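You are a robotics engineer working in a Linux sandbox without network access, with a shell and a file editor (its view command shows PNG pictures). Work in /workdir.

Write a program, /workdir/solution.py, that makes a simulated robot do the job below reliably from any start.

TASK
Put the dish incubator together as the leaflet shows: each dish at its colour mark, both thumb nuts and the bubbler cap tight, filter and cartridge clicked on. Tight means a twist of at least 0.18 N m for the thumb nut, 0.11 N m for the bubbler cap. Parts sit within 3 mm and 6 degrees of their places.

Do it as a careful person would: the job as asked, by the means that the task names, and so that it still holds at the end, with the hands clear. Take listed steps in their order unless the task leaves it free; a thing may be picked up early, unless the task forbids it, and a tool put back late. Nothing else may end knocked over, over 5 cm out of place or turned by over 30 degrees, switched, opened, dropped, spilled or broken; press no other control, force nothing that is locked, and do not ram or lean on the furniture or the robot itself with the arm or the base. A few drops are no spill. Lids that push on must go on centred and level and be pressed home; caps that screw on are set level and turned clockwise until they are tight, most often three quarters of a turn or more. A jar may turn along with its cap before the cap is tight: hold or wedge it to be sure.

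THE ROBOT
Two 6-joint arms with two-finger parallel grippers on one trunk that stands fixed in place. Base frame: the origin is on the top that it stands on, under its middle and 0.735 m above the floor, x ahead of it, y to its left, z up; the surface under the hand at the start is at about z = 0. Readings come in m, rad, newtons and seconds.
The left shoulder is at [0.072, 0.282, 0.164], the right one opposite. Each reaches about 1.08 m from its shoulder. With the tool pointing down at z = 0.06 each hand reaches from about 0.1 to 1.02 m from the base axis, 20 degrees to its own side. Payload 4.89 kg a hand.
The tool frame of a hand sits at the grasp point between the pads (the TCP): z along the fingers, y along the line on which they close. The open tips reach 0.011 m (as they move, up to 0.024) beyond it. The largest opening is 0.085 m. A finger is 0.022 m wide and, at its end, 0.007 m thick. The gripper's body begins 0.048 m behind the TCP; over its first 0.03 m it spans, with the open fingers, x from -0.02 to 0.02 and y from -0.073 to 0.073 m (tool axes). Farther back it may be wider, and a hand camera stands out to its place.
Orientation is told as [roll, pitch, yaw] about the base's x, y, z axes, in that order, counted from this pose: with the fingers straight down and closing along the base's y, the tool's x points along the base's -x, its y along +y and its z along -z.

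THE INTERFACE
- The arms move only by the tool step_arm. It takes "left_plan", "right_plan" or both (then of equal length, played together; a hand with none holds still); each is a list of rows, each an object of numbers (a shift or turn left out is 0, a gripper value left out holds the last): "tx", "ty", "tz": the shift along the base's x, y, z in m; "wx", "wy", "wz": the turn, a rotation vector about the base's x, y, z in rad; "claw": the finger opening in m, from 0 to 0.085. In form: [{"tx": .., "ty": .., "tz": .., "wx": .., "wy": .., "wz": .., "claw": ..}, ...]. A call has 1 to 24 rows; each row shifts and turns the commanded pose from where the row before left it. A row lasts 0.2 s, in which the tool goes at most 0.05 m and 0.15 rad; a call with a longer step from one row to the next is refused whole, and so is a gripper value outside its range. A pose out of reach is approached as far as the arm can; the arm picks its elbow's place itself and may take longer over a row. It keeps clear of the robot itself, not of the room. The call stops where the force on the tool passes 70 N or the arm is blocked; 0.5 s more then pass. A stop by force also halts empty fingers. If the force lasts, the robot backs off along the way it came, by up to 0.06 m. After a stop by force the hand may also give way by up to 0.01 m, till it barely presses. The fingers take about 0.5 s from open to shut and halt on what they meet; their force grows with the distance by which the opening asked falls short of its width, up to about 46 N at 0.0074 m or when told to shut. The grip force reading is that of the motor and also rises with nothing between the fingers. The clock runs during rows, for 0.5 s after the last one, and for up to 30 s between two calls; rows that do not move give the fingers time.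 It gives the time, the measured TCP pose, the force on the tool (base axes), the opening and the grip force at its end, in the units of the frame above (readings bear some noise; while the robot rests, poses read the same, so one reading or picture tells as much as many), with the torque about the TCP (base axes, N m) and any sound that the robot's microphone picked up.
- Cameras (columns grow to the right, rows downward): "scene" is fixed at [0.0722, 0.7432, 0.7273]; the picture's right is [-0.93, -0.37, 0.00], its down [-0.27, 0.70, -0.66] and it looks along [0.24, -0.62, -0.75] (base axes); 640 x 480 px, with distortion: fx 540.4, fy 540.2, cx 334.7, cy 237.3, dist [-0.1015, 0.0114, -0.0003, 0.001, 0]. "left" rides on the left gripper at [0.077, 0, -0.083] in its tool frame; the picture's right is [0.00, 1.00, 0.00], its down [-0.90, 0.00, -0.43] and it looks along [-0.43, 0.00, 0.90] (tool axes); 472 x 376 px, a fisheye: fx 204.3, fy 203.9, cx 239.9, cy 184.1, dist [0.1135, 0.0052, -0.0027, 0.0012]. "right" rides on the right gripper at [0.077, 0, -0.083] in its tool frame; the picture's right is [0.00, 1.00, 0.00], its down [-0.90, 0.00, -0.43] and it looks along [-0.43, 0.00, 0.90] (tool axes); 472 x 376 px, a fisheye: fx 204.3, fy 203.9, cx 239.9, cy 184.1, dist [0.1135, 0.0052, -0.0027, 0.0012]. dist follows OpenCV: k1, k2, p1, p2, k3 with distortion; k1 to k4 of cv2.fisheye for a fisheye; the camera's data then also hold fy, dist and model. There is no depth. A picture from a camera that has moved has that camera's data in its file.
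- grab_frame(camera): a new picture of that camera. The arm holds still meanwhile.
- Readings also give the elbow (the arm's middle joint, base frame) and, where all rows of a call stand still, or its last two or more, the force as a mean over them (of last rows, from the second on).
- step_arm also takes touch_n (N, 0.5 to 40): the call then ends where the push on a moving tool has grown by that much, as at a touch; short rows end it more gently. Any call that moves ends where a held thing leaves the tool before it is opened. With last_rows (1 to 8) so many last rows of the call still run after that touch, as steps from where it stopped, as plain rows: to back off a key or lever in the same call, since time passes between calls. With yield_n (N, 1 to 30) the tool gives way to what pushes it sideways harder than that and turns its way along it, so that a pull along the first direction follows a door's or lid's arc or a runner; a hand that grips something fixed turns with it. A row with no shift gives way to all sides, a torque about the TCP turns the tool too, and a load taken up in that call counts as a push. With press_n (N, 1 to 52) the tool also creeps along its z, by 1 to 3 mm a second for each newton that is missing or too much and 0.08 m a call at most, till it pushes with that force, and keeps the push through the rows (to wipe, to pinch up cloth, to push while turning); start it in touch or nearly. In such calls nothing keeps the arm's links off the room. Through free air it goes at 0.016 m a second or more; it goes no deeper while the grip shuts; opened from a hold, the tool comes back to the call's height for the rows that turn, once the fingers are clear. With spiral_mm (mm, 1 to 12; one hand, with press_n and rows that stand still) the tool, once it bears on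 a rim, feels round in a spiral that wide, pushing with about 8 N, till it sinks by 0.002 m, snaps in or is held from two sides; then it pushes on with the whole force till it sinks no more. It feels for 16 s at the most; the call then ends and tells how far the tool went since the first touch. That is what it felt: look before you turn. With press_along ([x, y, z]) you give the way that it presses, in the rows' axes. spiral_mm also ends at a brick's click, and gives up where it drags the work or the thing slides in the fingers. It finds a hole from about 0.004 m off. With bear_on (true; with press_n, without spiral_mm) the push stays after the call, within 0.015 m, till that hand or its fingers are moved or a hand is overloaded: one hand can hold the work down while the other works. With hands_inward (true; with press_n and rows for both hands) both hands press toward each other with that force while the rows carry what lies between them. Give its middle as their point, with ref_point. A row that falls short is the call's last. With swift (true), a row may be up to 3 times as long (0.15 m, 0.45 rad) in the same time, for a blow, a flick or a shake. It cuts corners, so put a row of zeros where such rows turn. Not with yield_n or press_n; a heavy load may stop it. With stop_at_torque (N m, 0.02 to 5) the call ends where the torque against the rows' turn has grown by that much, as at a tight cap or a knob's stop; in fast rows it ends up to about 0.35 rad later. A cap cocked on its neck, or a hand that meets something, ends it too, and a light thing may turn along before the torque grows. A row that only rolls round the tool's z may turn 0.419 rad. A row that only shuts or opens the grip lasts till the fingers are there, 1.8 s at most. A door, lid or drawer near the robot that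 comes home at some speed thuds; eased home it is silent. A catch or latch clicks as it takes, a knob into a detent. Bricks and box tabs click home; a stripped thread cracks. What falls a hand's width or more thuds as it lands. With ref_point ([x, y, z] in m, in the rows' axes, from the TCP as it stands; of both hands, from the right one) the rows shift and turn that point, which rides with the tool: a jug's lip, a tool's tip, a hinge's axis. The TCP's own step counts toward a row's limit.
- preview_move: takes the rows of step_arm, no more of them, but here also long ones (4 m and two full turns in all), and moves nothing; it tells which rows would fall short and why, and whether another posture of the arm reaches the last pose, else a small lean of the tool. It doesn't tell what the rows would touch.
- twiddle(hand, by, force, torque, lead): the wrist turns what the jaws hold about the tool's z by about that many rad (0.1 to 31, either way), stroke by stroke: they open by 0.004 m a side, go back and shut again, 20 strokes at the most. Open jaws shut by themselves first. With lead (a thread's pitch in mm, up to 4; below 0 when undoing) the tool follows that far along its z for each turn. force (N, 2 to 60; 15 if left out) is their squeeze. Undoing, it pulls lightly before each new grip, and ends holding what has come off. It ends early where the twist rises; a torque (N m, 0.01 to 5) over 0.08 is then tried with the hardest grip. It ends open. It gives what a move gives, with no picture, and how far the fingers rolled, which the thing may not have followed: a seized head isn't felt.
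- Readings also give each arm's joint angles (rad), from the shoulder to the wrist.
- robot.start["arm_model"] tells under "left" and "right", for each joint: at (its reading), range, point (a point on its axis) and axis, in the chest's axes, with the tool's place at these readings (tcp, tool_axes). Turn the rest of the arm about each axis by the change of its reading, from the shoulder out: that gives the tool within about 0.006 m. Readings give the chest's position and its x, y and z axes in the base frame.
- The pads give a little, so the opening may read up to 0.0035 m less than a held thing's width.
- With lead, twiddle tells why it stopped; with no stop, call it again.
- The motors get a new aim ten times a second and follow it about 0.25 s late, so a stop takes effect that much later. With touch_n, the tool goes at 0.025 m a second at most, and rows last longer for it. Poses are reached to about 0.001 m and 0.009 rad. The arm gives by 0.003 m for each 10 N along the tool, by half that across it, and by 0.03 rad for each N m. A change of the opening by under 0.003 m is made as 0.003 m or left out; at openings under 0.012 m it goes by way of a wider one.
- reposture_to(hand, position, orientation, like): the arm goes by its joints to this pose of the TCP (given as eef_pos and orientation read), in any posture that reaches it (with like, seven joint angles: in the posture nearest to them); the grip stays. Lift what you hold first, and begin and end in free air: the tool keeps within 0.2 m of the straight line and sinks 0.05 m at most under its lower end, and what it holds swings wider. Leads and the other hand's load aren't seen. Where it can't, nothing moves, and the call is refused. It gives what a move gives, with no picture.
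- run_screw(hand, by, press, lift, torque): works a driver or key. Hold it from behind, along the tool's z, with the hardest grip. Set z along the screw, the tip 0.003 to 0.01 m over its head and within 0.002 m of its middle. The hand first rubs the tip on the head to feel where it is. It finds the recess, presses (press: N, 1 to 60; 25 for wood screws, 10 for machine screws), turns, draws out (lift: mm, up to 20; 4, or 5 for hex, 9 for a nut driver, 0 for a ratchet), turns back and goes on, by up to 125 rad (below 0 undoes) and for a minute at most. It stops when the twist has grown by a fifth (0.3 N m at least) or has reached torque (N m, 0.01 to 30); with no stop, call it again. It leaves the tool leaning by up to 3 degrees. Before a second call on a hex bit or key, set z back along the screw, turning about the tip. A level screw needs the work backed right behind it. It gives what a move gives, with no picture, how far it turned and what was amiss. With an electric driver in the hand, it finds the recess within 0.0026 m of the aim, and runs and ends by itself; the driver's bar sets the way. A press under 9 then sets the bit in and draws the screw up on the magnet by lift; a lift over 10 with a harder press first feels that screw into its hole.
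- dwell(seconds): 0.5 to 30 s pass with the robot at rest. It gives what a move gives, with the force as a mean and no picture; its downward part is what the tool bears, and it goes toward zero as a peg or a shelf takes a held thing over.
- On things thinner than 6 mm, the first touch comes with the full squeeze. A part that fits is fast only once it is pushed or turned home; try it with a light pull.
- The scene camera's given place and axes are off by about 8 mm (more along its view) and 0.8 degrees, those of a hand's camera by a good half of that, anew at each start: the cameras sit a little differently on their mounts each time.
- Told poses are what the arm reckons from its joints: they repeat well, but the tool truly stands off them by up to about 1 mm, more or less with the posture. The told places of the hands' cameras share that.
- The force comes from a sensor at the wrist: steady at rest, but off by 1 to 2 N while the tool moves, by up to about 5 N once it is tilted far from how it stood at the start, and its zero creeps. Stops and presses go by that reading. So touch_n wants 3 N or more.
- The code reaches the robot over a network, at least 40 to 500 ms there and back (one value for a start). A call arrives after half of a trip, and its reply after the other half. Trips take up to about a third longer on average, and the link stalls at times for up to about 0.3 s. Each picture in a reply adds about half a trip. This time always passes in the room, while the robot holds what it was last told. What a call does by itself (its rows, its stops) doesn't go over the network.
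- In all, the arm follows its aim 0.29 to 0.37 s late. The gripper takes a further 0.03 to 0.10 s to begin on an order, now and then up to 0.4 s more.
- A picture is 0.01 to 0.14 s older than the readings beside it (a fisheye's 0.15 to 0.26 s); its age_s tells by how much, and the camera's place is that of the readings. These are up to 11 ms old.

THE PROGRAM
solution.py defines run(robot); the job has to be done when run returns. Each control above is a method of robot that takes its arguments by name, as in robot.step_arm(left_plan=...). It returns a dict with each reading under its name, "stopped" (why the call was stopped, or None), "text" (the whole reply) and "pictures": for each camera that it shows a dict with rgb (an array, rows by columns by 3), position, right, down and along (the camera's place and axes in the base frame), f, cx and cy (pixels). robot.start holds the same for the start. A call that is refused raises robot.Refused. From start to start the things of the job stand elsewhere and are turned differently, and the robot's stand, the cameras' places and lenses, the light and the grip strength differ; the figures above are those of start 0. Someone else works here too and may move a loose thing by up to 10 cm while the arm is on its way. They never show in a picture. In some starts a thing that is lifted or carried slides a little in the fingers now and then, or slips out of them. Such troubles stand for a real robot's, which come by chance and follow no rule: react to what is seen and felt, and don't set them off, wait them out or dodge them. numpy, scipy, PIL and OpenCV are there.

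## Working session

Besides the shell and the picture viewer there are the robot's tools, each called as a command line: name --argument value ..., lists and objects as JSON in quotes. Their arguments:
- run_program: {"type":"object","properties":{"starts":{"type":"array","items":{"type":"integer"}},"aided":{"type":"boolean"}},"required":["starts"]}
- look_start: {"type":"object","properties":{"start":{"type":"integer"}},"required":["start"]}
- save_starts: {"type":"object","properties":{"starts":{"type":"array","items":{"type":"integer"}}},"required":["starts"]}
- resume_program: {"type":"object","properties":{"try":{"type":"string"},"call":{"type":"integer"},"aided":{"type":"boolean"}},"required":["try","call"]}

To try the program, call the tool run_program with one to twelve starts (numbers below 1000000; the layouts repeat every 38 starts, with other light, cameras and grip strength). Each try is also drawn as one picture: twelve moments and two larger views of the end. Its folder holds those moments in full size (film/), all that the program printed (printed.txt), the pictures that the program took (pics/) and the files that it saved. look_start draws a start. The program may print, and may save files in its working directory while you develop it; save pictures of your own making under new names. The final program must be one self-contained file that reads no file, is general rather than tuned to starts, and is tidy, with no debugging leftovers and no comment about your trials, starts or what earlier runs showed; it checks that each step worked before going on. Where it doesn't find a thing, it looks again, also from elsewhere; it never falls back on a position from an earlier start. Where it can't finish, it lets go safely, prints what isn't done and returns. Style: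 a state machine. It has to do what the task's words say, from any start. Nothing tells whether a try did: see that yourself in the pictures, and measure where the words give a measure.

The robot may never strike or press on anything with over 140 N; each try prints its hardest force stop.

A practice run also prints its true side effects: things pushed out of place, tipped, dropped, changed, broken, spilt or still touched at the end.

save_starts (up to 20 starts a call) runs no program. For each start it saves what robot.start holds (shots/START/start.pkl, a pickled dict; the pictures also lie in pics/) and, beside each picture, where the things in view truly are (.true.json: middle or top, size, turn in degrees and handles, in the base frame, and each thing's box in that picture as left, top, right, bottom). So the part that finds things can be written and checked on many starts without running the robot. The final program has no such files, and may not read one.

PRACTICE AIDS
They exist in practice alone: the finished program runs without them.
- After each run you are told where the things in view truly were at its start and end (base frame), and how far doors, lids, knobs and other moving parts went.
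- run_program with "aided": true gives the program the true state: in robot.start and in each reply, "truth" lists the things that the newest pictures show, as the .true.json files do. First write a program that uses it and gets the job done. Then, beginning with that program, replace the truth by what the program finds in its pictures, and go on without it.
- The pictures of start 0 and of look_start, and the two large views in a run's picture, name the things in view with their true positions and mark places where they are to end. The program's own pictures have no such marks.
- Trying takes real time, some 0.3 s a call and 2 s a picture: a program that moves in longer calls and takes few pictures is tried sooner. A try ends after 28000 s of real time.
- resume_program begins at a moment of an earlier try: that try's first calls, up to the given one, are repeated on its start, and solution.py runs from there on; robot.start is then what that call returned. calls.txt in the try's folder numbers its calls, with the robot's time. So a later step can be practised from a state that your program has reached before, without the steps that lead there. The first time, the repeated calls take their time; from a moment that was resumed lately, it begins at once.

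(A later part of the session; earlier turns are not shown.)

View /workdir/runs/052_start254/film.png

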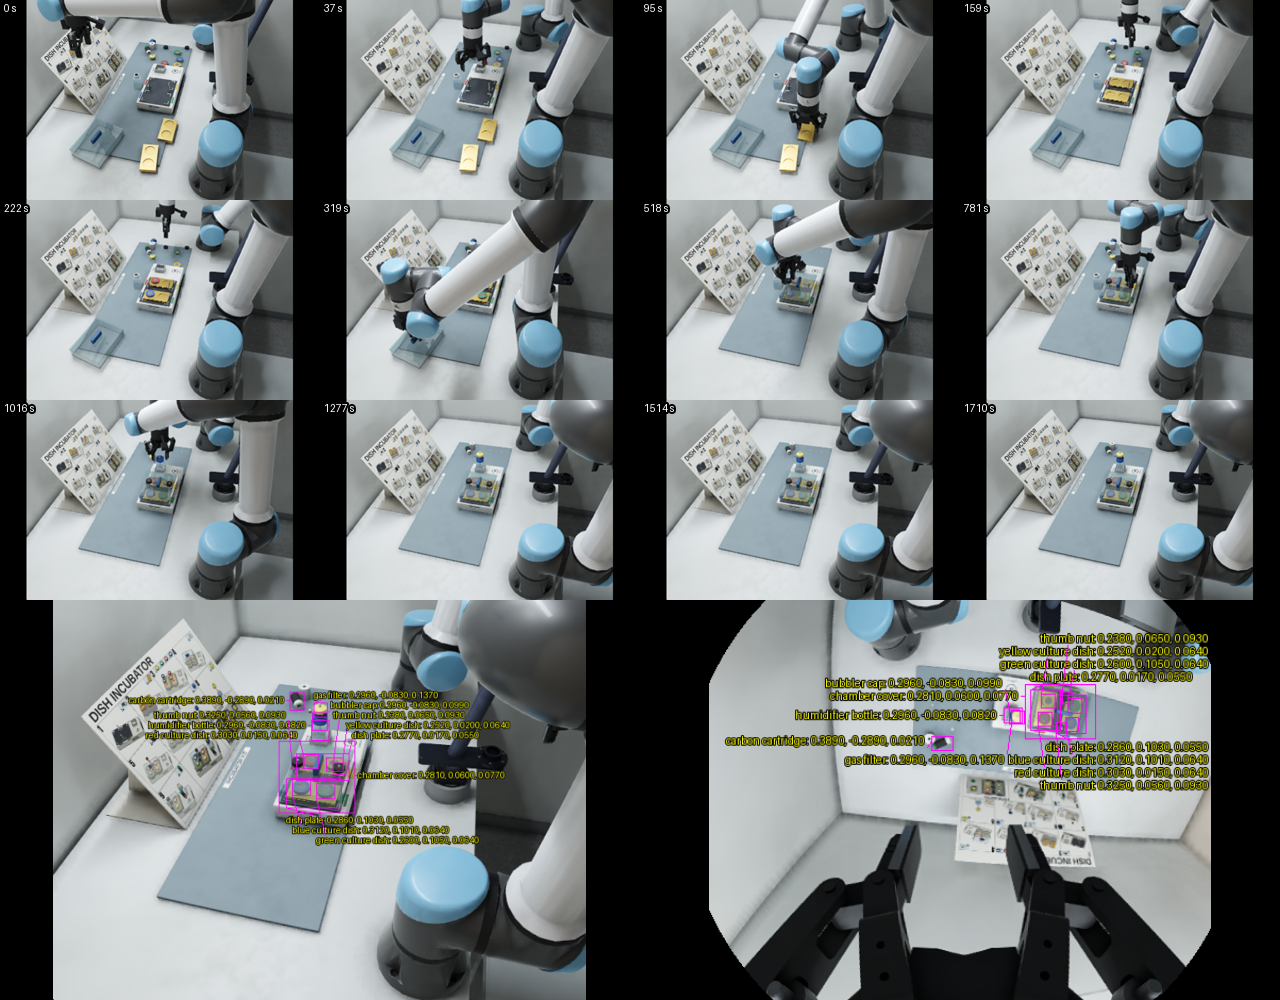

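```bash
cd /workdir && cp -r src src_v11 && cp solution.py solution_v11.py && grep -v preview_move runs/052_start254/calls.txt | tail -40; ls runs/052_start254/pics | tail -12; cat mkresume.py; cat resume.py | head -60; cat log.py
```

```text
492 1205.7 s step_arm
493 1206.8 s step_arm
494 1207.8 s step_arm
495 1207.8 s grab_frame
567 1258.5 s step_arm
568 1259.6 s step_arm
569 1260.7 s step_arm
570 1260.7 s grab_frame
642 1310.5 s step_arm
643 1311.6 s step_arm
644 1312.6 s step_arm
645 1312.6 s grab_frame
717 1361.2 s step_arm
718 1362.3 s step_arm
719 1363.3 s step_arm
720 1363.3 s grab_frame
792 1413.6 s step_arm
793 1414.7 s step_arm
794 1415.7 s step_arm
795 1415.8 s grab_frame
867 1464.2 s step_arm
868 1465.2 s step_arm
869 1466.3 s step_arm
870 1466.3 s grab_frame
942 1515.8 s step_arm
943 1516.8 s step_arm
944 1517.9 s step_arm
945 1517.9 s grab_frame
1017 1566.0 s step_arm
1018 1567.0 s step_arm
1019 1568.1 s step_arm
1020 1568.1 s grab_frame
1092 1617.3 s step_arm
1093 1618.4 s step_arm
1094 1619.4 s step_arm
1095 1619.5 s grab_frame
1167 1670.1 s step_arm
1168 1671.1 s step_arm
1169 1672.2 s step_arm
1170 1672.2 s grab_frame
546_left.json
546_left.png
622_left.json
622_left.png
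698_left.json
698_left.png
774_left.json
774_left.png
849_left.json
849_left.png
925_left.json
925_left.png
"""mkresume.py RUN CALL -> resume.py (dev): makes survey load the state saved at that call"""
import sys,glob,base64
d=glob.glob('/workdir/runs/%s*'%sys.argv[1])[0]; b=base64.b64encode(open(d+'/s%03d.pkl'%int(sys.argv[2]),'rb').read())
open('/workdir/resume.py','w').write('''
import base64
_S=pickle.loads(base64.b64decode(%r))
def _survey(j):
    w=j.world; S=_S; D.job=j; D.calls=S['calls']; D.n=S['n']; w.base,w.bench,w.leaflet_shift,j.eyes.marks=S['base'],S['bench'],S['shift'],S['marks']
    for a,(e,wh) in zip(j.arms,S['cams']):
        a.camera.error,a.camera.white=e,wh
        if a.side==S['arm']: j.arm=a
    for name,pose,seated in S['items']:
        it=Item({p.name:p for p in KIT}[name],pose); it.seated=seated; w.items.append(it)
    j.steps=leaflet_steps(S['marks'])
    for s,(i,done,turns) in zip(j.steps,S['steps']): s.item=None if i is None else w.items[i]; s.done=done; s.turns=turns
    return j.choose
Job.survey=_survey
_run2=run
def run(robot):
    if 'arm_model' not in robot.start: robot.start['arm_model']=_S['model']
    _run2(robot)
'''%b)

import base64
_S=pickle.loads(base64.b64decode(b'gASV3hIAAAAAAAB9lCiMBWNhbGxzlEs0jAFulEsMjARiYXNllIwWbnVtcHkuX2NvcmUubXVsdGlhcnJheZSMDF9yZWNvbnN0cnVjdJSTlIwFbnVtcHmUjAduZGFycmF5lJOUSwCFlEMBYpSHlFKUKEsBSwRLBIaUaAeMBWR0eXBllJOUjAJmOJSJiIeUUpQoSwOMATyUTk5OSv////9K/////0sAdJRiiUOATEaE/6257z+6EQz3Q7zAv78nzgfr218+d/rzcqbO0T+JEQz3Q7zAP0pGhP+tue8/lvpQMIUKZz7Ya6hyIgmePwkYd34ozmK+TxZFe7bCZL7z///////vPwgDgUJwk6g/AAAAAAAAAAAAAAAAAAAAAAAAAAAAAAAAAAAAAAAA8D+UdJRijAViZW5jaJRoBmgJSwCFlGgLh5RSlChLAUsESwSGlGgTiUOAboykiFi97z80O4Mej0vAv6heojb5nII+l6ylZs3I0T/PO4Mej0vAP7+MpIhYve8/jTdr6HLDWL61f85QbOmeP3nFq3lSEYK+iLEp3F7CZT6n///////vP22uy3Apk6g/AAAAAAAAAAAAAAAAAAAAAAAAAAAAAAAAAAAAAAAA8D+UdJRijAVzaGlmdJRoBIwGc2NhbGFylJOUaBNDCAAAAAAAAAAAlIaUUpSMBW1hcmtzlH2UKIwEYmx1ZZRLRUtdhpSMA3JlZJRLRUsHhpSMBWdyZWVulEq7////S12GlIwGeWVsbG93lEq7////SweGlHWMA2FybZSMBXJpZ2h0lIwEY2Ftc5RdlChoBmgJSwCFlGgLh5RSlChLAUsJhZRoE4lDSA5XCpc5MG+/BTwSjBlJRb+i8KmisKFRP9rRwPaoC00/jWdqCm6la79q0u/hMTxavxzWOFAVmFY/HFQYsu+DYL8AlUfokY9sv5R0lGJoBmgJSwCFlGgLh5RSlChLAUsDhZRoEIwCZjSUiYiHlFKUKEsDaBROTk5K/////0r/////SwB0lGKJQwwAAD9DAABHQwAAR0OUdJRihpRoBmgJSwCFlGgLh5RSlChLAUsJhZRoE4lDSGnJpP93wVm/4maeDYwsU78U336KcV15vzay+LPZMme/OsETBjfQez8AbBIC7N3AvrYqzqz7nkU/YOKtrT4rRr+0KF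IDHv57v5R0lGJoBmgJSwCFlGgLh5RSlChLAUsDhZRoP4lDDAAAREMAAEVDAAA/Q5R0lGKGlGWMBW1vZGVslH2UKIwEbGVmdJR9lCiMAmF0lF2UKEc/wBWgezUqhEc/0TakAPuogkcAAAAAAAAAAEc/9m6shgVoH0c/+r8zhxYJV0c/+STSsr/bTUc/wBWgezUqhGWMBXJhbmdllF2UKF2UKEfAB7yJ9AooeEdAB7yJ9AooeGVdlChHv/qHaews5GVHP/9GvOhTOxBlXZQoRwAAAAAAAAAARwAAAAAAAAAAZV2UKEc/od+5OJtSAEdABuYSg5BC2WVdlChHv/JuQ6p5u65HQBMPGp++dsllXZQoR8AHvIn0Cih4R0AHvIn0Cih4ZV2UKEfACG9EkSmIkEdACG9EkSmIkGVljAVwb2ludJRdlChdlChHP664UeuFHrhHP9rhR64UeuFHAAAAAAAAAABlXZQoRz+l3MY/FBIGRz/SHk92X9iuRwAAAAAAAAAAZV2UKEc/pdzGPxQSBkc/0h5Pdl/YrkcAAAAAAAAAAGVdlChHP8Xp4bCJoCdHP9mHk92X9itHP9o6Kcd5prVlXZQoRz/h2/SH/LkkRz/WZmZmZmZmRz/Xt+kP+XJHZV2UKEc/4Vmz0HyEtkc/zKwIMSbpeUc/17fpD/lyR2VdlChHP+SHKwIMSbpHP8sSbpeNT99HP9FRgqmTC+FlZYwEYXhpc5RdlChdlChHAAAAAAAAAABHAAAAAAAAAABHv/AAAAAAAABlXZQoRz/ADRtxdY4iRz/vv0h/y5I6RwAAAAAAAAAAZV2UKEcAAAAAAAAAAEcAAAAAAAAAAEcAAAAAAAAAAGVdlChHP8ANG3F1jiJHP++/SH/LkjpHAAAAAAAAAABlXZQoR7/ADRtxdY4iR7/vv0h/y5I6RwAAAAAAAAAAZV2UKEc/779If8uSOke/wA0bcXWOIkc/Sjbi6xxDLWVdlChHv0o24uscQy1Hv0OpKjBVMmFHP/AAAAAAAABlZYwGc2xpZGVzlF2UKImJiYmJiYlljAN0Y3CUXZQoRz/kh/y5I6KcRz/LFbVz6rNoRz/Adfb9If8uZYwJdG9vbF9heGVzlF2UKF2UKEe/8AAAAAAAAEc/Gjbi6xxDLUe/Sjbi6xxDLWVdlChHPxo24uscQy1HP/AAAAAAAABHP0OpKjBVMmFlXZQoRz9KNuLrHEMtRz9DqSowVTJhR7/wAAAAAAAAZWV1jAVyaWdodJR9lChoVV2UKEc/w1L8Jlar3ke/kd5prULDykcAAAAAAAAAAEc/+JuQ6p5u60c/+FCHARChOEc/+SNuLrHEM0c/w01qFh5PdmVoV12UKF2UKEfAB7yJ9AooeEdAB7yJ9AooeGVdlChHv/qHaews5GVHP/9GvOhTOxBlXZQoRwAAAAAAAAAARwAAAAAAAAAAZV2UKEc/od+5OJtSAEdABuYSg5BC2WVdlChHv/JuQ6p5u65HQBMPGp++dsllXZQoR8AHvIn0Cih4R0AHvIn0Cih4ZV2UKEfACG9EkSmIkEdACG9EkSmIkGVlaGBdlChdlChHP664UeuFHrhHv9rhR64UeuFHAAAAAAAAAABlXZQoRz+kHyEtdzGQR7/SJoCdSVGDRwAAAAAAAAAAZV2UKEc/pB8hLXcxkEe/0iaAnUlRg0cAAAAAAAAAAGVdlChHP6prULDye7NHv9qCQLeANG5HP9szMzMzMzNlXZQoRz/cE6kqMFUyR7/WvTw2ETQFRz/cdfb9If8uZV2UKEc/2tq59Vmz0Ee/zWoWHk92YEc/3HX2/SH/LmVdlChHP+CWu5jH4oJHv8t+kP+XJHRHP9YN7SiM5wRlZWhpXZQoXZQoRwAAAAAAAAAARwAAAAAAAAAARz/wAAAAAAAAZV2UKEe/w0BOpKjBVUc/76Kcd5prUUcAAAAAAAAAAGVdlChHAAAAAAAAAABHAAAAAAAAAABHAAAAAAAAAABlXZQoR7/DQE6kqMFVRz/vopx3mmtRRwAAAAAAAAAAZV2UKEc/w0BOpKjBVUe/76Kcd5prUUcAAAAAAAAAAGVdlChHv++inHeaa1FHv8NATqSowVVHP0o24uscQy1lXZQoR79G8AaNuLrHR786NuLrHEMtR7/wAAAAAAAAZWVocl2UKImJiYmJiYllaHRdlChHP+CV6eGwiaBHv8t+kP+XJHRHP8nuy/sVtXRlaHZdlChdlChHv/AAAAAAAABHvxo24uscQy1HP0bwBo24usdlXZQoR78aNuLrHEMtRz/wAAAAAAAAR786NuLrHEMtZV2UKEe/RvAGjbi6x0e/Ojbi6xxDLUe/8AAAAAAAAGVldXWMBWl0ZW1zlF2UKIwLeWVsbG93IGRpc2iUaAZoCU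sAhZRoC4eUUpQoSwFLBEsEhpRoE4lDgAg9pXj5+e8/Krkz0keio7/usC/F0a/mPd2GeVJ9StE/Krkz0keioz8IPaV4+fnvP1JHnsygPtQ9WnAlT9olxb8iIKn86g7nvebRUrtifdK9AAAAAAAA8D9SYVSVHWGAPwAAAAAAAAAAAAAAAAAAAAAAAAAAAAAAAAAAAAAAAPA/lHSUYomHlIwIcmVkIGRpc2iUaAZoCUsAhZRoC4eUUpQoSwFLBEsEhpRoE4lDgCOBGBn//+8/IM0x7hxkTj907celSGtFvi4ortG6aNU/XMkx7hxkTr8jgRgZ///vP4tOlYOCf0Y+ejvmJ8cUxL8ccISGn3BFPr4ij/treka+////////7z8fH3fEIGGAPwAAAAAAAAAAAAAAAAAAAAAAAAAAAAAAAAAAAAAAAPA/lHSUYomHlIwGYm90dGxllGgGaAlLAIWUaAuHlFKUKEsBSwRLBIaUaBOJQ4Cql0sif0jvP7F10PLG8Mq/MJw0OeI+Mr4tPvy1LXDfP6910PLG8Mo/qZdLIn9I7z8AuZ79Y4M/vqvzeLw7ZFA/9ZmRxzh4OD7qzDp6lfc6PgEAAAAAAPA/6Mrbox1hgD8AAAAAAAAAAAAAAAAAAAAAAAAAAAAAAAAAAAAAAADwP5R0lGKJh5SMCmdyZWVuIGRpc2iUaAZoCUsAhZRoC4eUUpQoSwFLBEsEhpRoE4lDgA9P6QrOyO8/qfLakNKqvT8W1xpTFoAJvkdiaQfd+tU/qfLakNKqvb8PT+kKzsjvP3h0Oaq4uwC+55W11dtRzL8jIuwFrGMHPs1n9nRikwM+////////7z+q1+SnHmGAPwAAAAAAAAAAAAAAAAAAAAAAAAAAAAAAAAAAAAAAAPA/lHSUYomHlIwJYmx1ZSBkaXNolGgGaAlLAIWUaAuHlFKUKEsBSwRLBIaUaBOJQ4Bk/KZTA/bvPzqwUI8pRqm/8NlqIqpHE76MxfGjBrjQPzuwUI8pRqk/ZPymUwP27z+RmV5BxHYTvgqVd6h+ldG/ngvaJJ03FD7ulnr+DH0SPgAAAAAAAPA/r9WRkB1hgD8AAAAAAAAAAAAAAAAAAAAAAAAAAAAAAAAAAAAAAADwP5R0lGKJh5SMCmdhcyBmaWx0ZXKUaAZoCUsAhZRoC4eUUpQoSwFLBEsEhpRoE4lDgNoVswBu5O8/3cHFKTz8tD82JuHLriIivlqFfusvvtk/3cHFKTz8tL/aFbMAbuTvP38nCuCPZt09L2orlcmnzL/11WyjViYiPqnfQK9GRdI9AQAAAAAA8D+2FY8aHWGAPwAAAAAAAAAAAAAAAAAAAAAAAAAAAAAAAAAAAAAAAPA/lHSUYomHlIwLYnViYmxlciBjYXCUaAZoCUsAhZRoC4eUUpQoSwFLBEsEhpRoE4lDgLDXUyHJQcy/CNtdxeufID7T59CI5DXvvwdd3rGP4d0/1OfQiOQ177/M+CcYwKb9va7XUyHJQcw/2phC/pqI07/Yoc2aTi+cPaG5/////+8/kueC6WIIIT7dYP7Ed5GZPwAAAAAAAAAAAAAAAAAAAAAAAAAAAAAAAAAAAAAAAPA/lHSUYomHlIwKZGlzaCBwbGF0ZZRoBmgJSwCFlGgLh5RSlChLAUsESwSGlGgTiUOAKAso0Cj17z+rBbF10FSqP8NFQzYVvzC+/9Xah7as2j+yBbF10FSqvygLKNAo9e8/ZhvOU3+QSr526DbK2f29P7Grs9Hd+ys+7CDQqLz1Sj7////////vP2oP61EcYYA/AAAAAAAAAAAAAAAAAAAAAAAAAAAAAAAAAAAAAAAA8D+UdJRiiYeUjAl0aHVtYiBudXSUaAZoCUsAhZRoC4eUUpQoSwFLBEsEhpRoE4lDgCNUtzCpEuy/32qy/jEu/j2M+ahyCbjevwD2CUeczdg/j/mocgm43r8FGvaRFvALviBUtzCpEuw/z3MeeymV078+oWRWJ++VvaG5/////+8/n4vB3JbADz7UxNzhzAiVPwAAAAAAAAAAAAAAAAAAAAAAAAAAAAAAAAAAAAAAAPA/lHSUYomHlIwJY2FydHJpZGdllGgGaAlLAIWUaAuHlFKUKEsBSwRLBIaUaBOJQ4DKscYIpNnuP4uA/Bfml+c9CLNxR4gA0T8KSxwaUZ3bPwizcUeIANE/stFsqjNsB77KscYIpNnuvzVHluEj9sG/sXvybP0msT2kuf/////vPzzO9hXhJQi+1ee9KnlWlT8AAAAAAAAAAAAAAAAAAAAAAAAAAAAAAAAAAAAAAADwP5R0lGKJh5Ro3mgGaAlLAIWUaAuHlFKUKEsBSwRLBIaUaBOJQ4DgsHKys1LpvwYGUiKOx6C9ZxHURVaQ478djXwM8pjhP2gR1E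VWkOO/8cSSlhcMpz3esHKys1LpP1LLfBmgioe/eMY1r737WT2huf/////vPyMvJXcuf6y9Qg79502viT8AAAAAAAAAAAAAAAAAAAAAAAAAAAAAAAAAAAAAAADwP5R0lGKJh5SMBWNvdmVylGgGaAlLAIWUaAuHlFKUKEsBSwRLBIaUaBOJQ4BlUsp41lnqvyt9D1jaJ+K/PDoV6p6UGr6O/hDWM8XaPyp9D1jaJ+I/Y1LKeNZZ6r+dUFhdGzkjPma1+Ayq4dc/3iXFdsDZJb4ggC3qB5QQPv///////+8/VBTv/RRhgD8AAAAAAAAAAAAAAAAAAAAAAAAAAAAAAAAAAAAAAADwP5R0lGKJh5RljAVzdGVwc5RdlChOiUsAh5ROiUsAh5ROiUsAh5ROiUsAh5ROiUsAh5ROiUsAh5ROiUsAh5ROiUsAh5ROiUsAh5ROiUsAh5ROiUsAh5ROiUsAh5ROiUsAh5RldS4='))
def _survey(j):
    w=j.world; S=_S; D.job=j; D.calls=S['calls']; D.n=S['n']; w.base,w.bench,w.leaflet_shift,j.eyes.marks=S['base'],S['bench'],S['shift'],S['marks']
    for a,(e,wh) in zip(j.arms,S['cams']):
        a.camera.error,a.camera.white=e,wh
        if a.side==S['arm']: j.arm=a
    for name,pose,seated in S['items']:
        it=Item({p.name:p for p in KIT}[name],pose); it.seated=seated; w.items.append(it)
    j.steps=leaflet_steps(S['marks'])
    for s,(i,done,turns) in zip(j.steps,S['steps']): s.item=None if i is None else w.items[i]; s.done=done; s.turns=turns
    return j.choose
Job.survey=_survey
_run2=run
def run(robot):
    if 'arm_model' not in robot.start: robot.start['arm_model']=_S['model']
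    _run2(robot)


# ======== dev logging only
import pickle, time, re
np.set_printoptions(precision=1, suppress=True, linewidth=200)
NAMES={'dish plate':PLATE,'chamber cover':COVER,'thumb nut':NUT,'humidifier bottle':BOTTLE,'bubbler cap':CAP,'gas filter':FILTER,'carbon cartridge':CARTRIDGE,**{c+' culture dish':DISHES[c] for c in COLOURS}}
_print=print; _log=open('log.txt','w')
def print(*a):
    _print(*a,file=_log,flush=True)
    if re.match(r'[a-z ]+: |Not|All|real|FINAL',str(a[0])) and not str(a[0]).startswith(' '): _print(*a)
class D: seen=[]; n=0; truth=None; job=None; calls=0; state=''; saved=0; t0=time.time()
MOST_TROUBLES=7
def save_state(j):
    w=j.world; its=w.items
    pickle.dump(dict(calls=D.calls,n=D.n,base=w.base,bench=w.bench,shift=w.leaflet_shift,marks=j.eyes.marks,arm=j.arm.side,
        cams=[(a.camera.error,a.camera.white) for a in j.arms],model=j.link.robot.start['arm_model'],
        items=[(i.part.name,i.pose,i.seated) for i in its],steps=[(its.index(s.item) if s.item else None,s.done,s.turns) for s in j.steps]),open('s%03d.pkl'%D.calls,'wb'))
def vs_truth(part,pose):
    best=None
    for t in D.truth or []:
        if NAMES.get(t['name']) is part:
            d=carry(pose,Z*t['size'][2]/2)-np.array(t['centre'])
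            if best is None or length(d)<length(best[0]): best=(d,t)
    if best is None: return '-'
    d,t=best
    yaw=wrap(heading(pose)-t['yaw']*DEG,np.pi/2)/DEG if part.sides and t['tilt']<45 else 0
    return 'err%s tilt %d/%d yaw %.0f'%(d/MM,round(tilt(pose)/DEG),t['tilt'],yaw)
def base_vs_truth(w):
    for t in D.truth or []:
        if 'base' in t['name']: return 'base%s'%((carry(w.base,(0,-.002,0))-t['centre'])[:2]/MM)
    return ''
_call=Link.call
def call(self,control,**a):
    r=_call(self,control,**a); D.calls+=1
    if control=='grab_frame':
        D.truth=r.get('truth'); D.seen=D.seen+(D.truth or [])
    elif control=='preview_move':
        if 'fall short' in r['text']:
            t=re.sub(r'\s+',' ',r['text']); t=t[t.find('fall short'):][:330]
            if t!=getattr(D,'pv',''): print('     preview',len([*a.values()][0]),t)
            D.pv=t
    else:
        extra=[re.sub('; the commanded pose.*','',l)[:150] for l in r['text'].split('\n') if not l.startswith(('left','right','chest','t:','truth','hardest','stops so','strokes','head pan'))]
        extra=[l for l in extra if 'changed by as much' not in l]
        if extra: print('     .',control,extra,'z %.1f'%(D.job.arm.pose[2,3]/MM))
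    return r
Link.call=call
_fol=Arm.follow
def follow(self,way):
    try: return _fol(self,way)
    except Trouble:
        print('     follow miss',(self.pose-way[-1])[:3,3]/MM,'at',self.pose[:3,3]/MM,yaw_and_lean(self.pose)[0]/DEG,self.link.reading['text'][:900].replace('\n',' ; ')); raise
Arm.follow=follow
_low=Arm.lower
def lower(self,goal):
    try: return _low(self,goal)
    except Trouble:
        print('     lower stop',(self.pose-goal)[:3,3]/MM,self.read('contact_force'),self.read('ft_torque')*100); raise
Arm.lower=lower
_pic=Arm.picture
def picture(self,other):
    v=_pic(self,other); j=D.job; w=j.world; v.n=D.n
    pic=dict(v.picture); pic['rgb']=cv2.imencode('.png',pic['rgb'])[1]
    parts=[*dict.fromkeys(KIT)]
    pickle.dump(dict(pic=pic,truth=D.truth,tool=v.tool,opening=self.opening,side=self.side,label=D.state,body=v.body,error=self.camera.error,white=self.camera.white,
        base=w.base,bench=w.bench,shift=w.leaflet_shift,marks=j.eyes.marks,items=[(i.part.name,i.pose,i.seated,i.distance,getattr(i.view,'n',None)) for i in w.items],
        part=j.step and j.step.part.name,hold=j.grasp and j.grasp.hold),open('v%03d.pkl'%D.n,'wb')); D.n+=1
    return v
Arm.picture=picture
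def logged(name):
    f=getattr(Job,name)
    def g(self):
        D.job=self; D.state=name; t=time.process_time(); n=D.n
        if name=='choose' and D.calls!=D.saved: D.saved=D.calls; save_state(self)
        try: return f(self)
        finally:
            s,gr,x=self.step,self.grasp,''
            if name=='survey': x='missing %s %s cam %s'%([p.name for p in self.world.missing()],self.eyes.marks,[(a.camera.error[:3]/MM) for a in self.arms])
            if name=='plan' and gr: x='%s lean %.0f/%.0f gap %.1f/%.1f aside %s'%(gr.arm.side,*(length(yaw_and_lean(p.tool)[1])/DEG for p in (gr.pick,gr.place)),gr.pick.gap/MM,gr.place.gap/MM,gr.aside)
            if name=='approach': x=vs_truth(s.part,gr.item.pose)
            if name=='grip': x='w %.1f'%(gr.arm.opening/MM)
            if name=='deliver': x='hold %s %s'%(vs_truth(s.part,gr.arm.pose@gr.hold),base_vs_truth(self.world))
            if name!='choose': print('%-8s %-11s c%d v%d t%.0f r%.0f cpu%.1f'%(name,s and s.part.name,D.calls,n,self.link.reading['t'],time.time()-D.t0,time.process_time()-t),x)
    setattr(Job,name,g)
for _n in 'survey choose seek inspect plan review approach grip deliver seat put_aside check straighten screw click recover give_up finish'.split(): logged(_n)
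_st=Eyes.settle
def settle(self,item,view,sigma,*a):
    p=item.pose; q,m=self.judge(item.part,p,[view],self.screens(item),sigma); r=_st(self,item,view,sigma,*a)
    print('     settle %s m %.2f d%s a%.1f'%(item.part.name,m,(q-p)[:3,3]/MM,item.part.apart(q,p)[1]/DEG),vs_truth(item.part,q),base_vs_truth(self.world)); return r
Eyes.settle=settle
_feel=Arm.feel
def feel(self,goal,force=4,step=1.2*MM):
    r=_feel(self,goal,force,step)
    if D.state=='seat' and force==4: print('     feel',r,(self.pose-D.job.grasp.place.tool)[:3,3]/MM,'F',self.read('contact_force'))
    return r
Arm.feel=feel
_run=run
def run(robot):
    t=time.time(); _run(robot); print('real %.0f s, calls %d, pictures %d'%(time.time()-t,D.calls,D.n))
def verdict():
    j=D.job; T={}
    if D.truth is None or not j.steps: return
    for t in D.seen+j.link.call('grab_frame',camera='scene')['truth']: T[t['name'],tuple(np.round(np.array(t['centre'])/.03))]=t
    T=list(T.values())
    b=[t for t in D.seen if 'base' in t['name']][-1:]
    if not b: return
    R=turn(Z*heading(j.world.base)); p=np.array(b[0]['centre'])+R@(0,.002,0); p[2]=.048; j.world.base=rigid(p,R); out=[]
    for s in j.steps:
        D.truth=T; r=vs_truth(s.part,s.nominal(j.world)); print('     final',s.part.name,r)
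```

```bash
cd /workdir && wc -l src/*.py && sed -n 700,1010p solution.py
```

```text
   203 src/p1_shapes.py
   217 src/p2_models.py
   284 src/p3_vision.py
   199 src/p4_arms.py
   370 src/p5_world.py
   456 src/p6_eyes.py
   536 src/p7_job.py
  2265 total
        facing += weight.sum()
        weight *= view.sees(points, screens)
        seen += weight.sum()
        painted += weight @ view.paint_at(solid.paint, points, solid.sheen)
    return seen / facing, painted / seen


# ---------------------------------------------------------------- the arms

MOST_ROWS = 24
HOVER = 0.06


class Trouble(Exception):
    """A step did not go as it should; it may be tried again."""


def beads(start, end, radius, count):
    """A link as a row of spheres: x, y, z and radius."""
    return np.c_[np.linspace(start, end, count), np.full(count, radius)]


def gap_between(first, second):
    return (length(first[:, None, :3] - second[None, :, :3]) - first[:, 3:] - second[:, 3]).min()


def line(start, goal, step=0.045):
    """Poses one row apart on the straight way from start to goal, without start."""
    shift, swing = goal[:3, 3] - start[:3, 3], rotvec(goal[:3, :3] @ start[:3, :3].T)
    count = int(max(length(shift) / step, length(swing) / 0.14)) + 1
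    return [rigid(start[:3, 3] + share * shift, turn(share * swing) @ start[:3, :3])
            for share in np.arange(1, count + 1) / count]


def rows_through(poses):
    steps = [np.r_[after[:3, 3] - before[:3, 3], rotvec(after[:3, :3] @ before[:3, :3].T)]
             for before, after in zip(poses, poses[1:])]
    return [dict(zip(("tx", "ty", "tz", "wx", "wy", "wz"), step.tolist())) for step in steps]


class Link:
    """The robot and its latest readings."""

    def __init__(self, robot):
        self.robot, self.reading, self.sounds = robot, dict(robot.start), ""

    def call(self, control, **arguments):
        try:
            reply = getattr(self.robot, control)(**arguments)
        except self.robot.Refused as refusal:
            raise Trouble(f"{control} was refused: {refusal}") from refusal
        self.reading.update(reply)
        self.sounds += str(reply.get("heard", ""))
        return reply


class Arm:
    """One arm: its geometry, its readings and its moves."""

    UPPER, FORE, SIDESTEP, WRIST, HAND = 0.425, 0.392, 0.134, 0.1, 0.242
    ROLL_LIMIT, ELBOW_ROOM, GIVE = 2.85, 0.31, 0.3 * MM

    def __init__(self, link, side):
        self.link, self.side = link, side
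        self.mirror = -1 if side == "left" else 1
        self.shoulder = np.add(link.robot.start["arm_model"][side]["point"][0], link.reading["chest position"])
        self.camera = Camera()
        self.rest = rigid(self.shoulder + (0.27, 0.2 * self.mirror, 0.456), DOWN)

    @property
    def pose(self):
        rotation = Rotation.from_euler("xyz", self.read("orientation")).as_matrix()
        return rigid(self.read("eef_pos"), rotation @ DOWN)

    @property
    def opening(self):
        return float(self.read("grip_width"))

    def read(self, name):
        return np.array(self.link.reading[f"{self.side}_{name}"])

    def pan(self, tool):
        """The direction of the arm's plane."""
        wrist = tool[:3, 3] - self.HAND * tool[:3, 2] - self.shoulder
        offset = np.arcsin(min(1, self.SIDESTEP / length(wrist[:2])))
        return np.arctan2(wrist[1], wrist[0]) - self.mirror * offset

    def links(self, tool):
        """Spheres that cover the arm's inner and outer links, and the room left to its limits."""
        pan, along = self.pan(tool), tool[:3, 2]
        out = np.array([np.cos(pan), np.sin(pan), 0])
        across = np.cross(Z, out)
        inward = self.mirror * across
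        wrist = tool[:3, 3] - self.HAND * along
        offset = np.cross(along, across)
        knuckle = wrist - self.WRIST * unit(offset)
        span = np.array([(knuckle - self.shoulder) @ out, knuckle[2] - self.shoulder[2]])
        reach = length(span)
        cosine = (self.UPPER ** 2 + reach ** 2 - self.FORE ** 2) / (2 * self.UPPER * reach)
        rise = np.arctan2(span[1], span[0]) + np.arccos(np.clip(cosine, -1, 1))
        elbow = self.shoulder + self.UPPER * (np.cos(rise) * out + np.sin(rise) * Z)
        step = self.SIDESTEP * inward
        inner = np.vstack([beads(self.shoulder * (1, 1, 0), self.shoulder, 0.065, 4),
                           beads(self.shoulder, self.shoulder + 1.1 * step, 0.06, 4),
                           beads(self.shoulder + step, elbow + step, 0.052, 11)])
        outer = np.vstack([beads(elbow + step, elbow, 0.065, 3), beads(elbow, knuckle - step, 0.048, 10),
                           beads(knuckle - step, knuckle - step / 2, 0.066, 2), beads(knuckle, wrist, 0.052, 3),
                           beads(wrist - 0.015 * along, wrist + 0.12 * along, 0.044, 4)])
        roll = angle_between(tool[:3, 0], -unit(offset))
        room = min(reach - 0.157, 0.8 - reach, span[0] - 0.02, length(offset) - 0.4, (self.ROLL_LIMIT - roll) / 4,
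                   (0.75 - unit(offset)[2]) / 4)
        return inner, outer, room

    def sweep(self, start, goal, elbow_room=ELBOW_ROOM):
        """A way across that stays clear of the arm's own foot and keeps the wrist's roll in range."""
        def angles(tool):
            yaw, lean = yaw_and_lean(tool)
            return np.r_[self.pan(tool) + wrap(yaw - self.pan(tool)), lean]

        def pushed_out(position):
            offset = (position - self.shoulder) * (1, 1, 0)
            return position + unit(offset) * max(0, elbow_room - length(offset))

        first, last = angles(start), angles(goal)
        here, there = pushed_out(start[:3, 3]), pushed_out(goal[:3, 3])
        count = int(max(length(there - here) / 0.04, length(last - first) / 0.13)) + 1
        corners = [start]
        for share in np.arange(count + 1) / count:
            between = first + share * (last - first)
            corners.append(rigid(pushed_out(here + share * (there - here)), attitude(between[0], between[1:])))
        corners.append(goal)
        return [pose for before, after in zip(corners, corners[1:]) if not np.allclose(before, after)
                for pose in line(before, after)]

    def reaches(self, way):
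        """Ask the robot whether it can follow this way."""
        poses = [self.pose, *way]
        picks = np.unique(np.linspace(0, len(way), MOST_ROWS + 1).round().astype(int))
        reply = self.link.call("preview_move", **{self.side + "_plan": rows_through([poses[i] for i in picks])})
        return "fall short" not in reply["text"]

    def step(self, rows, **options):
        """Play rows. Returns why they were stopped, if they were."""
        for first in range(0, len(rows), MOST_ROWS):
            plan = {self.side + "_plan": rows[first:first + MOST_ROWS]}
            stopped = self.link.call("step_arm", **plan, **options)["stopped"]
            if stopped:
                return stopped
        return None

    def follow(self, way):
        """Go through free air, and make sure that the way's end was reached."""
        goal = way[-1]
        for _ in range(3):
            stopped = self.step(rows_through([self.pose, *way]) + [{}])
            miss = length(self.pose[:3, 3] - goal[:3, 3])
            if stopped or miss > 20 * MM:
                break
            if miss < 1.5 * MM:
                return
            way = line(self.pose, goal)
        if stopped or miss > 4 * MM:
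            raise Trouble(f"the {self.side} hand did not get where it was sent: {stopped or 'out of reach'}")

    def move(self, goal, step=0.045):
        self.follow(line(self.pose, goal, step))

    def shift_to(self, position):
        self.move(rigid(position, self.pose[:3, :3]))

    def feel(self, goal, force=4, step=1.2 * MM):
        """Creep toward goal. Returns whether something was touched on the way."""
        return self.step(rows_through([self.pose, *line(self.pose, goal, step)]), touch_n=force) is not None

    def lower(self, goal):
        """Come down between things, and stop at any touch."""
        if self.feel(goal, 6, 4 * MM):
            raise Trouble(f"the {self.side} hand met something on its way down")
        if length((self.pose - goal)[:3, 3]) > 2.5 * MM:
            raise Trouble(f"the {self.side} hand did not get all the way down")

    def rise(self, height=HOVER):
        self.move(shifted(self.pose, height * Z), 0.025)

    def press(self, force, rows, **options):
        self.step([{}] * rows, press_n=force, press_along=[0, 0, -1], **options)

    def ease_off(self):
        """Take away the push that a press leaves behind."""
        push = self.read("contact_force")[2]
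        if push > 6:
            self.feel(shifted(self.pose, push * self.GIVE * Z), step=0.5 * MM)

    def set_fingers(self, opening):
        if abs(opening - self.opening) > 1.5 * MM:
            self.step([{"claw": float(np.clip(opening, 0, WIDE_OPEN))}, {}, {}])

    def holds(self, handle, within=2.5 * MM):
        return abs(self.opening - handle.width) < within

    def picture(self, other):
        picture = self.link.call("grab_frame", camera=self.side)["pictures"][self.side]
        body = np.vstack([self.links(self.pose)[0], *other.links(other.pose)[:2]])
        return View(picture, self.camera, self.pose, self.opening, body)


# ---------------------------------------------------------------- the bench, ways over it and grasps

CRUISE, MARGIN, SLACK = 0.09, 0.02, 6 * MM
LEAST_GAP, ROOMY = 1 * MM, 2.2 * MM
LEANS = np.array([0, 15, 30, 45, 60, 75, 90]) * DEG


def distance_to(view, part, pose):
    return length(view.eye - carry(pose, part.shown[0].centre))


class Item:
    """A part of the kit where it was last seen, and the view that showed it there."""

    def __init__(self, part, pose, view=None):
        self.part, self.pose, self.seated = part, pose, False
        self.seen_in(view)

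    def seen_in(self, view):
        self.view, self.distance = view, distance_to(view, self.part, self.pose) if view else np.inf

    @property
    def key(self):
        """The middle of the solid that it is known by."""
        return carry(self.pose, self.part.shown[0].centre)

    @property
    def tipped(self):
        """How far it has fallen over; 0 while it more or less stands."""
        return tilt(self.pose) if tilt(self.pose) > (30 if self.part.can_lie else 60) * DEG else 0

    @property
    def perched(self):
        """Whether it is a flat part that leans on something, so that its tilt is unsure."""
        leans = not self.part.can_lie and not self.tipped and tilt(self.pose) > 2 * DEG
        return leans and self.pose[2, 3] > BOARD_TOP + 2 * MM


@dataclass
class Stance:
    """Where the hand stands to take or leave an item, and how much room it has there."""

    cost: float
    gap: float
    opening: float
    tool: np.ndarray


@dataclass
class Grasp:
    """How an arm takes an item and sets it down. hold is the item's pose in the tool's frame."""

    arm: Arm
    item: Item
    handle: Handle
    hold: np.ndarray
    pick: Stance = None
    place: Stance = None
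    aside: bool = False
    in_reach: bool = True
    slid: float = 0.0

    @property
    def margin(self):
        """The room to leave round the load. What is only put aside may hang askew."""
        return MARGIN + 0.25 * self.item.part.bound * self.aside


class World:
    """All that the arms have to keep clear of."""

    def __init__(self, arms):
        self.arms, self.items = arms, []
        self.bumps = []  # tool poses at which a hand met something
        self.upset = set()  # parts that may have fallen
        self.base = self.bench = None
        self.leaflet_shift = 0.0

    def other(self, arm):
        return self.arms[1 - self.arms.index(arm)]

    def on_base(self, place, height=0.0, yaw=0.0):
        """A pose on the incubator, from a place in mm."""
        return self.base @ rigid((place[0] * MM, place[1] * MM, height), turn(yaw * Z))

    def missing(self):
        """The parts of the kit whose places are not known."""
        parts = list(KIT)
        for item in self.items:
            parts.remove(item.part)
        return parts

    def loose(self, part):
        """The items of this part to be set next: any on the incubator, else the level and well seen ones first."""
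        items = [item for item in self.items if item.part is part and not item.seated]
        items = [item for item in items if self.floor(item.key) > BASE_TOP / 2] or items
        return sorted(items, key=lambda item: (tilt(item.pose) > 3 * DEG, item.distance))

    def tips(self, part):
        """The tilts at which the part may rest on a level face."""
        return np.array([0, *[90] * part.can_lie, *part.falls * (part in self.upset)]) * DEG

    def slants(self, part):
        """The tilts at which the part is looked for: once it has been missed, it may lean on something."""
        leans = [17] if part is BOTTLE else [] if part.can_lie else [22, 40]
```

```bash
cd /workdir && sed -n 1795,2122p solution.py
```

```text
    bottle = Step(BOTTLE, SOCKET_PLACE, entry=18, rim=16)
    cap = Step(CAP, SOCKET_PLACE, 20, loose=9, entry=39, rim=4, carrier=bottle, pitch=3, twist=0.22)
    return [*cover.covered, cover, *nuts, bottle, cap,
            Step(FILTER, SOCKET_PLACE, 73, loose=1, entry=8, rim=8, carrier=cap),
            Step(CARTRIDGE, NIPPLE_PLACE, loose=5, entry=6, rim=6)]


class Job:
    """The state machine. Each state is a method that returns the next one."""

    def __init__(self, robot):
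        self.link = Link(robot)
        self.arms = [Arm(self.link, side) for side in ("left", "right")]
        self.world = World(self.arms)
        self.eyes = Eyes(self.world)
        self.arm, self.steps, self.step, self.grasp = self.arms[0], [], None, None
        self.holding, self.last_seen, self.in_doubt = False, {}, ()
        self.troubles = collections.Counter()

    def run(self):
        state = self.survey
        while state:
            try:
                state = state()
            except Trouble as trouble:
                print(f"{self.step.part.name if self.step else 'survey'}: {trouble}")
                self.troubles[self.step] += 1
                state = self.recover if self.troubles[self.step] < MOST_TROUBLES else self.give_up

    # ------------------------------------------------------------ moves shared by the states

    def park(self, arm):
        if length((arm.pose - arm.rest)[:3, 3]) < 10 * MM:
            return
        if self.world.base is None:
            above = shifted(arm.pose, max(0, 0.42 - arm.pose[2, 3]) * Z)
            way = line(arm.pose, above) + arm.sweep(above, arm.rest)
        else:
            way = next(filter(arm.reaches, self.world.all_routes(arm, arm.rest, arm.opening)), None)
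        if not way:
            raise Trouble(f"there is no free way back for the {arm.side} hand")
        arm.follow(way)

    def passable(self, arm, ways):
        """The first of these ways that the arm can follow, with the other one parked; None without one."""
        for way in ways:
            self.park(self.world.other(arm))
            if arm.reaches(way):
                return way
        return None

    def travel(self, arm, ways, opening=None):
        """Take this arm along one of these ways. Returns whether it could follow any."""
        way = self.passable(arm, ways)
        if not way:
            return False
        self.arm = arm
        if opening:
            arm.set_fingers(min(opening, arm.opening))
        arm.follow(way)
        if opening:
            arm.set_fingers(opening)
        return True

    def hover(self, arm, stance):
        ways = self.world.all_routes(arm, shifted(stance.tool, HOVER * Z), min(stance.opening, arm.opening))
        if not self.travel(arm, ways, stance.opening):
            raise Trouble(f"there is no free way for the {arm.side} hand")

    def carry_over(self, height):
        """Carry the held item to this height over the grasp's place."""
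        grasp = self.grasp
        ways = self.world.all_routes(grasp.arm, shifted(grasp.place.tool, height * Z), grasp.handle.width, grasp)
        if not self.travel(grasp.arm, ways):
            raise Trouble("there is no free way to carry it")

    def go_over(self, arm, point, yaws, heights, asides=(0,)):
        """Bring the arm's camera over a point. Returns whether that could be done."""
        return self.travel(arm, self.world.vantage(arm, point, yaws, heights, asides), WIDE_OPEN)

    def look_at(self, point, heights, side=0):
        """Look at a point from above with whichever arm can, from another side at each new try."""
        arms = sorted(self.arms, key=lambda arm: (arm is not self.arm) * 0.15 + length(arm.shoulder - point))
        for aside, arm in itertools.product((0, 0.07, 0.14), arms):
            yaws = arm.pan(rigid(point, DOWN)) + np.roll(LOOK_TURNS, -self.troubles[self.step] - side)
            if self.go_over(arm, point, yaws, heights, {aside, -aside}):
                return self.eyes.look(arm)
        return None

    def arms_in_turn(self):
        return [self.arm, self.world.other(self.arm)]

    def can_do(self, grasp):
        """Whether there is a way to the grasp's stances, and the arm can follow it."""
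        arm, world, pick, slack = grasp.arm, self.world, grasp.pick, SLACK * grasp.aside
        ways = [[arm.pose]] if self.holding else world.routes(arm, arm.pose, pick.tool, pick.opening, slack=slack)
        there = self.passable(arm, ways)
        grasp.in_reach = bool(there)
        onward = world.routes(arm, there[-1], grasp.place.tool, grasp.handle.width, grasp, slack) if there else ()
        return any(arm.reaches(there + way) for way in onward)

    def check_hold(self, view):
        """See how far the held item has slid down, at the least, and that it has not swung round."""
        grasp, item = self.grasp, self.grasp.item
        pose, merit = self.eyes.in_hand(item, view)
        grasp.slid = max(0, (item.pose - pose)[2, 3] - 2 * MM) if merit > LEAST_MERIT and not self.step.guided else 0
        if merit < LEAST_MERIT / 4:
            pose, merit = self.eyes.in_hand(item, view, np.arange(-45, 46, 6) * DEG)
            if merit > LEAST_MERIT:
                grasp.hold = inverse(view.tool) @ pose
                raise Trouble("it has swung round in the fingers")

    def let_go(self):
        grasp = self.grasp
        grasp.item.pose = grasp.arm.pose @ grasp.hold
        grasp.item.seen_in(None)
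        grasp.arm.ease_off()
        grasp.arm.set_fingers(grasp.place.opening)
        self.holding = False
        grasp.arm.rise()

    def stand_over(self, item):
        """Bring a hand, upright, over a seated item."""
        for arm in self.arms_in_turn():
            self.grasp = Grasp(arm, item, item.part.handle, item.part.handle.hold())
            self.grasp.pick = self.world.best_stance(self.grasp, item.pose)
            if self.grasp.pick:
                return self.hover(arm, self.grasp.pick)
        raise Trouble("neither hand can stand over it")

    def take_again(self):
        """Come down round the step's seated item. Returns the tool's pose there."""
        if not np.allclose(self.arm.pose, shifted(self.grasp.pick.tool, HOVER * Z), atol=0.015):
            self.stand_over(self.step.item)
        grasp = self.grasp
        tool = grasp.item.part.likest(grasp.item.pose, grasp.pick.tool @ grasp.hold) @ inverse(grasp.hold)
        self.arm.move(shifted(tool, 0.75 * HOVER * Z))
        self.arm.lower(tool)
        return tool

    def leave(self, tool):
        """Open the fingers, and go back to where the hand stood over this pose."""
        arm = self.arm
        arm.ease_off()
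        arm.set_fingers(self.grasp.pick.opening)
        arm.rise()
        arm.follow(arm.sweep(arm.pose, shifted(tool, HOVER * Z), elbow_room=0))

    def tries(self):
        """Try to get the held item in, at its place and round it.

        Yields how high it stands each time, and whether that height can be taken for the rim's.
        """
        step, arm, tool = self.step, self.grasp.arm, self.grasp.place.tool
        for offset in TAPS:
            arm.move(shifted(tool, offset + (arm.pose - tool)[2, 3] * Z))
            if not arm.feel(shifted(tool, offset - 5 * MM * Z)):
                raise Trouble("nothing bears it at its place")
            yield (arm.pose - tool)[2, 3], not step.guided
            for options in [{}, {"spiral_mm": 3 if offset.any() else 5}] * step.guided:
                arm.press(9, 4, **options)
                yield (arm.pose - tool)[2, 3], not options
            arm.ease_off()
            arm.rise((step.rim + 3) * MM)

    def sits_right(self, step, view):
        """Whether the view shows the step's item in its place; if so, its pose is corrected."""
        item, before = step.item, step.item.pose
        if not view or not self.eyes.settle(item, view, on_the_flat(3 * MM, 5 * DEG)):
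            return False
        shift, swing = item.part.apart(item.pose, shifted(step.rest(self.world), -step.sunk() * Z))
        right = shift < (4.5 if step.guided else 2.3) * MM and swing < (8 if step.guided else 4) * DEG
        item.pose = before if not right else midway(before, item.pose) if step.guided or step.done else item.pose
        return right

    def undo(self, step):
        """Count the step's item as loose again, and so what rests on it."""
        for each in self.steps:
            if each.item and step in (each, each.carrier):
                each.item.seated = False
                each.item, each.done = None, False

    def forget(self, item):
        self.last_seen[item.part] = item.key
        self.world.items = [each for each in self.world.items if each is not item]

    # ------------------------------------------------------------ states

    def survey(self):
        """Find the incubator, learn the cameras' errors on it, and list the parts."""
        world, eyes = self.world, self.eyes
        for arm in self.arms:
            self.park(arm)
        views = [arm.picture(world.other(arm)) for arm in self.arms]
        world.base = world.bench = eyes.find_base(views)
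        if world.base is None:
            raise Trouble("the incubator is not in sight")
        wide = []
        for arm in self.arms:
            facing = heading(world.base)
            if self.go_over(arm, world.on_base((60, -200 * arm.mirror))[:3, 3], facing + LOOK_TURNS / 2, (0.3, 0.36)):
                wide.append(arm.picture(world.other(arm)))
            near = [arm.picture(world.other(arm)) for side in np.array([-55, 20, 95]) * DEG * arm.mirror
                    if self.go_over(arm, carry(world.base, MAT.centre), facing + side + LOOK_TURNS / 3, (0.14, 0.18))]
            if len(near) < 2 or not eyes.calibrate(near):
                raise Trouble(f"the {arm.side} camera did not get a clear look at the incubator")
        for view in views + wide:
            view.recalibrate()
        eyes.find_board(wide + views)
        eyes.find_leaflet(wide + views)
        eyes.search(wide)
        self.steps = leaflet_steps(eyes.marks)
        return self.choose

    def choose(self):
        """Take up the first step that is not done."""
        step = next((step for step in self.steps if not step.done), None)
        if step is None:
            return self.finish
        if step is not self.step:
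            self.step, self.in_doubt = step, step.covered
        if step.item:
            return self.check
        return self.seek if step.part in self.world.missing() else self.inspect

    def seek(self):
        """Look round for the step's part, beginning where it was last seen."""
        part, world = self.step.part, self.world
        world.upset.add(part)
        points = [world.on_base(place)[:3, 3] for place in LOOKOUTS]
        if part in self.last_seen:
            points = sorted([self.last_seen[part], *points], key=lambda point: length(point - self.last_seen[part]))
        for point in points:
            if self.look_at(point, (0.22, 0.28, 0.34)) and part not in world.missing():
                break
        if world.loose(part):
            return self.inspect
        self.troubles[self.step] += 3
        raise Trouble("it was not found")

    def inspect(self):
        """Look at the part from straight above."""
        item = self.world.loose(self.step.part)[0]
        self.last_seen[item.part], earlier = item.key, item.view
        view = self.look_at(carry(item.pose, item.part.middle), (0.14, 0.17, 0.2))
        items = self.world.loose(item.part)
        if not items:
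            raise Trouble("it is no longer where it was seen")
        if view and item in items:
            self.eyes.refine(item, view, earlier)
        return self.plan

    def plan(self):
        """Choose an item and a grasp: straight to its place, or else to a spot from which that works."""
        items, goal = self.world.loose(self.step.part), self.step.rest(self.world)
        self.grasp = next(filter(self.can_do, self.world.ways(items, goal, self.arms_in_turn())), None)
        if self.grasp is None:
            self.forget(items[0])
            raise Trouble("neither hand can take it")
        return self.review if self.in_doubt and not self.grasp.aside else self.approach

    def review(self):
        """Look whether the parts that this step builds on are still in their places."""
        steps, self.in_doubt = self.in_doubt, ()
        for side in (0, 3, 4):
            view = self.look_at(np.mean([step.item.key for step in steps], axis=0), (0.17, 0.2, 0.24), side)
            steps = [step for step in steps if not self.sits_right(step, view)]
            if not steps:
                return self.choose
        for step in steps:
            self.undo(step)
        raise Trouble(f"the {steps[0].part.name} has left its place")

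    def approach(self):
        """Stand over the item, look again, and aim at where it is now."""
        grasp, world = self.grasp, self.world
        arm, part, expected = grasp.arm, grasp.item.part, grasp.pick.tool @ grasp.hold
        self.last_seen[part], earlier = grasp.item.key, grasp.item.view
        self.hover(arm, grasp.pick)
        view = self.eyes.look(arm)
        item = min(world.loose(part), key=lambda item: part.apart(item.pose, expected)[0], default=None)
        if item is None or part.apart(item.pose, expected)[0] > (70 if part is BOTTLE else 20) * MM:
            raise Trouble("it is no longer where it was seen")
        if not self.eyes.refine(item, view, earlier):
            self.forget(item)
            raise Trouble("it cannot be made out from above")
        grasp.item, (shift, swing) = item, part.apart(item.pose, expected)
        stance = world.stance(grasp, part.likest(item.pose, expected), slack=1.5 * MM)
        if shift > 15 * MM or swing > 20 * DEG or not stance:
            raise Trouble("it lies otherwise than it seemed")
        grasp.pick = stance
        return self.grip

    def grip(self):
        """Come down round the item and close the fingers on it."""
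        grasp = self.grasp
        arm, item = grasp.arm, grasp.item
        arm.move(shifted(grasp.pick.tool, 0.75 * HOVER * Z))
        arm.set_fingers(grasp.pick.opening)
        try:
            arm.lower(grasp.pick.tool)
        except Trouble:
            self.world.bumps.append(grasp.pick.tool)
            raise
        arm.set_fingers(grasp.handle.shut)
        if not arm.holds(grasp.handle, 1.6 * MM):
            self.forget(item)
            raise Trouble("the fingers did not close on it")
        self.holding, self.link.sounds = True, ""
        return self.put_aside if grasp.aside else self.deliver

    def deliver(self):
        """Carry the item over its place, and look at the place from there."""
        grasp, step, world = self.grasp, self.step, self.world
        arm, item = grasp.arm, grasp.item
        self.carry_over((step.entry + 25) * MM)
        item.pose = arm.pose @ grasp.hold
        view = self.eyes.look(arm, item)
        self.check_hold(view)
        if step.carrier:
            under, before = step.carrier.item, step.carrier.item.pose
            self.eyes.settle(under, view, on_the_flat(1 * MM, 1 * DEG), LEAST_MERIT)
            under.pose = midway(before, under.pose)
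        tool = item.part.likest(step.rest(world), grasp.place.tool @ grasp.hold) @ inverse(grasp.hold)
        grasp.place.tool, moved = tool, length((tool - grasp.place.tool)[:2, 3])
        if moved > 15 * MM:
            raise Trouble("its place has moved")
        return self.seat
```

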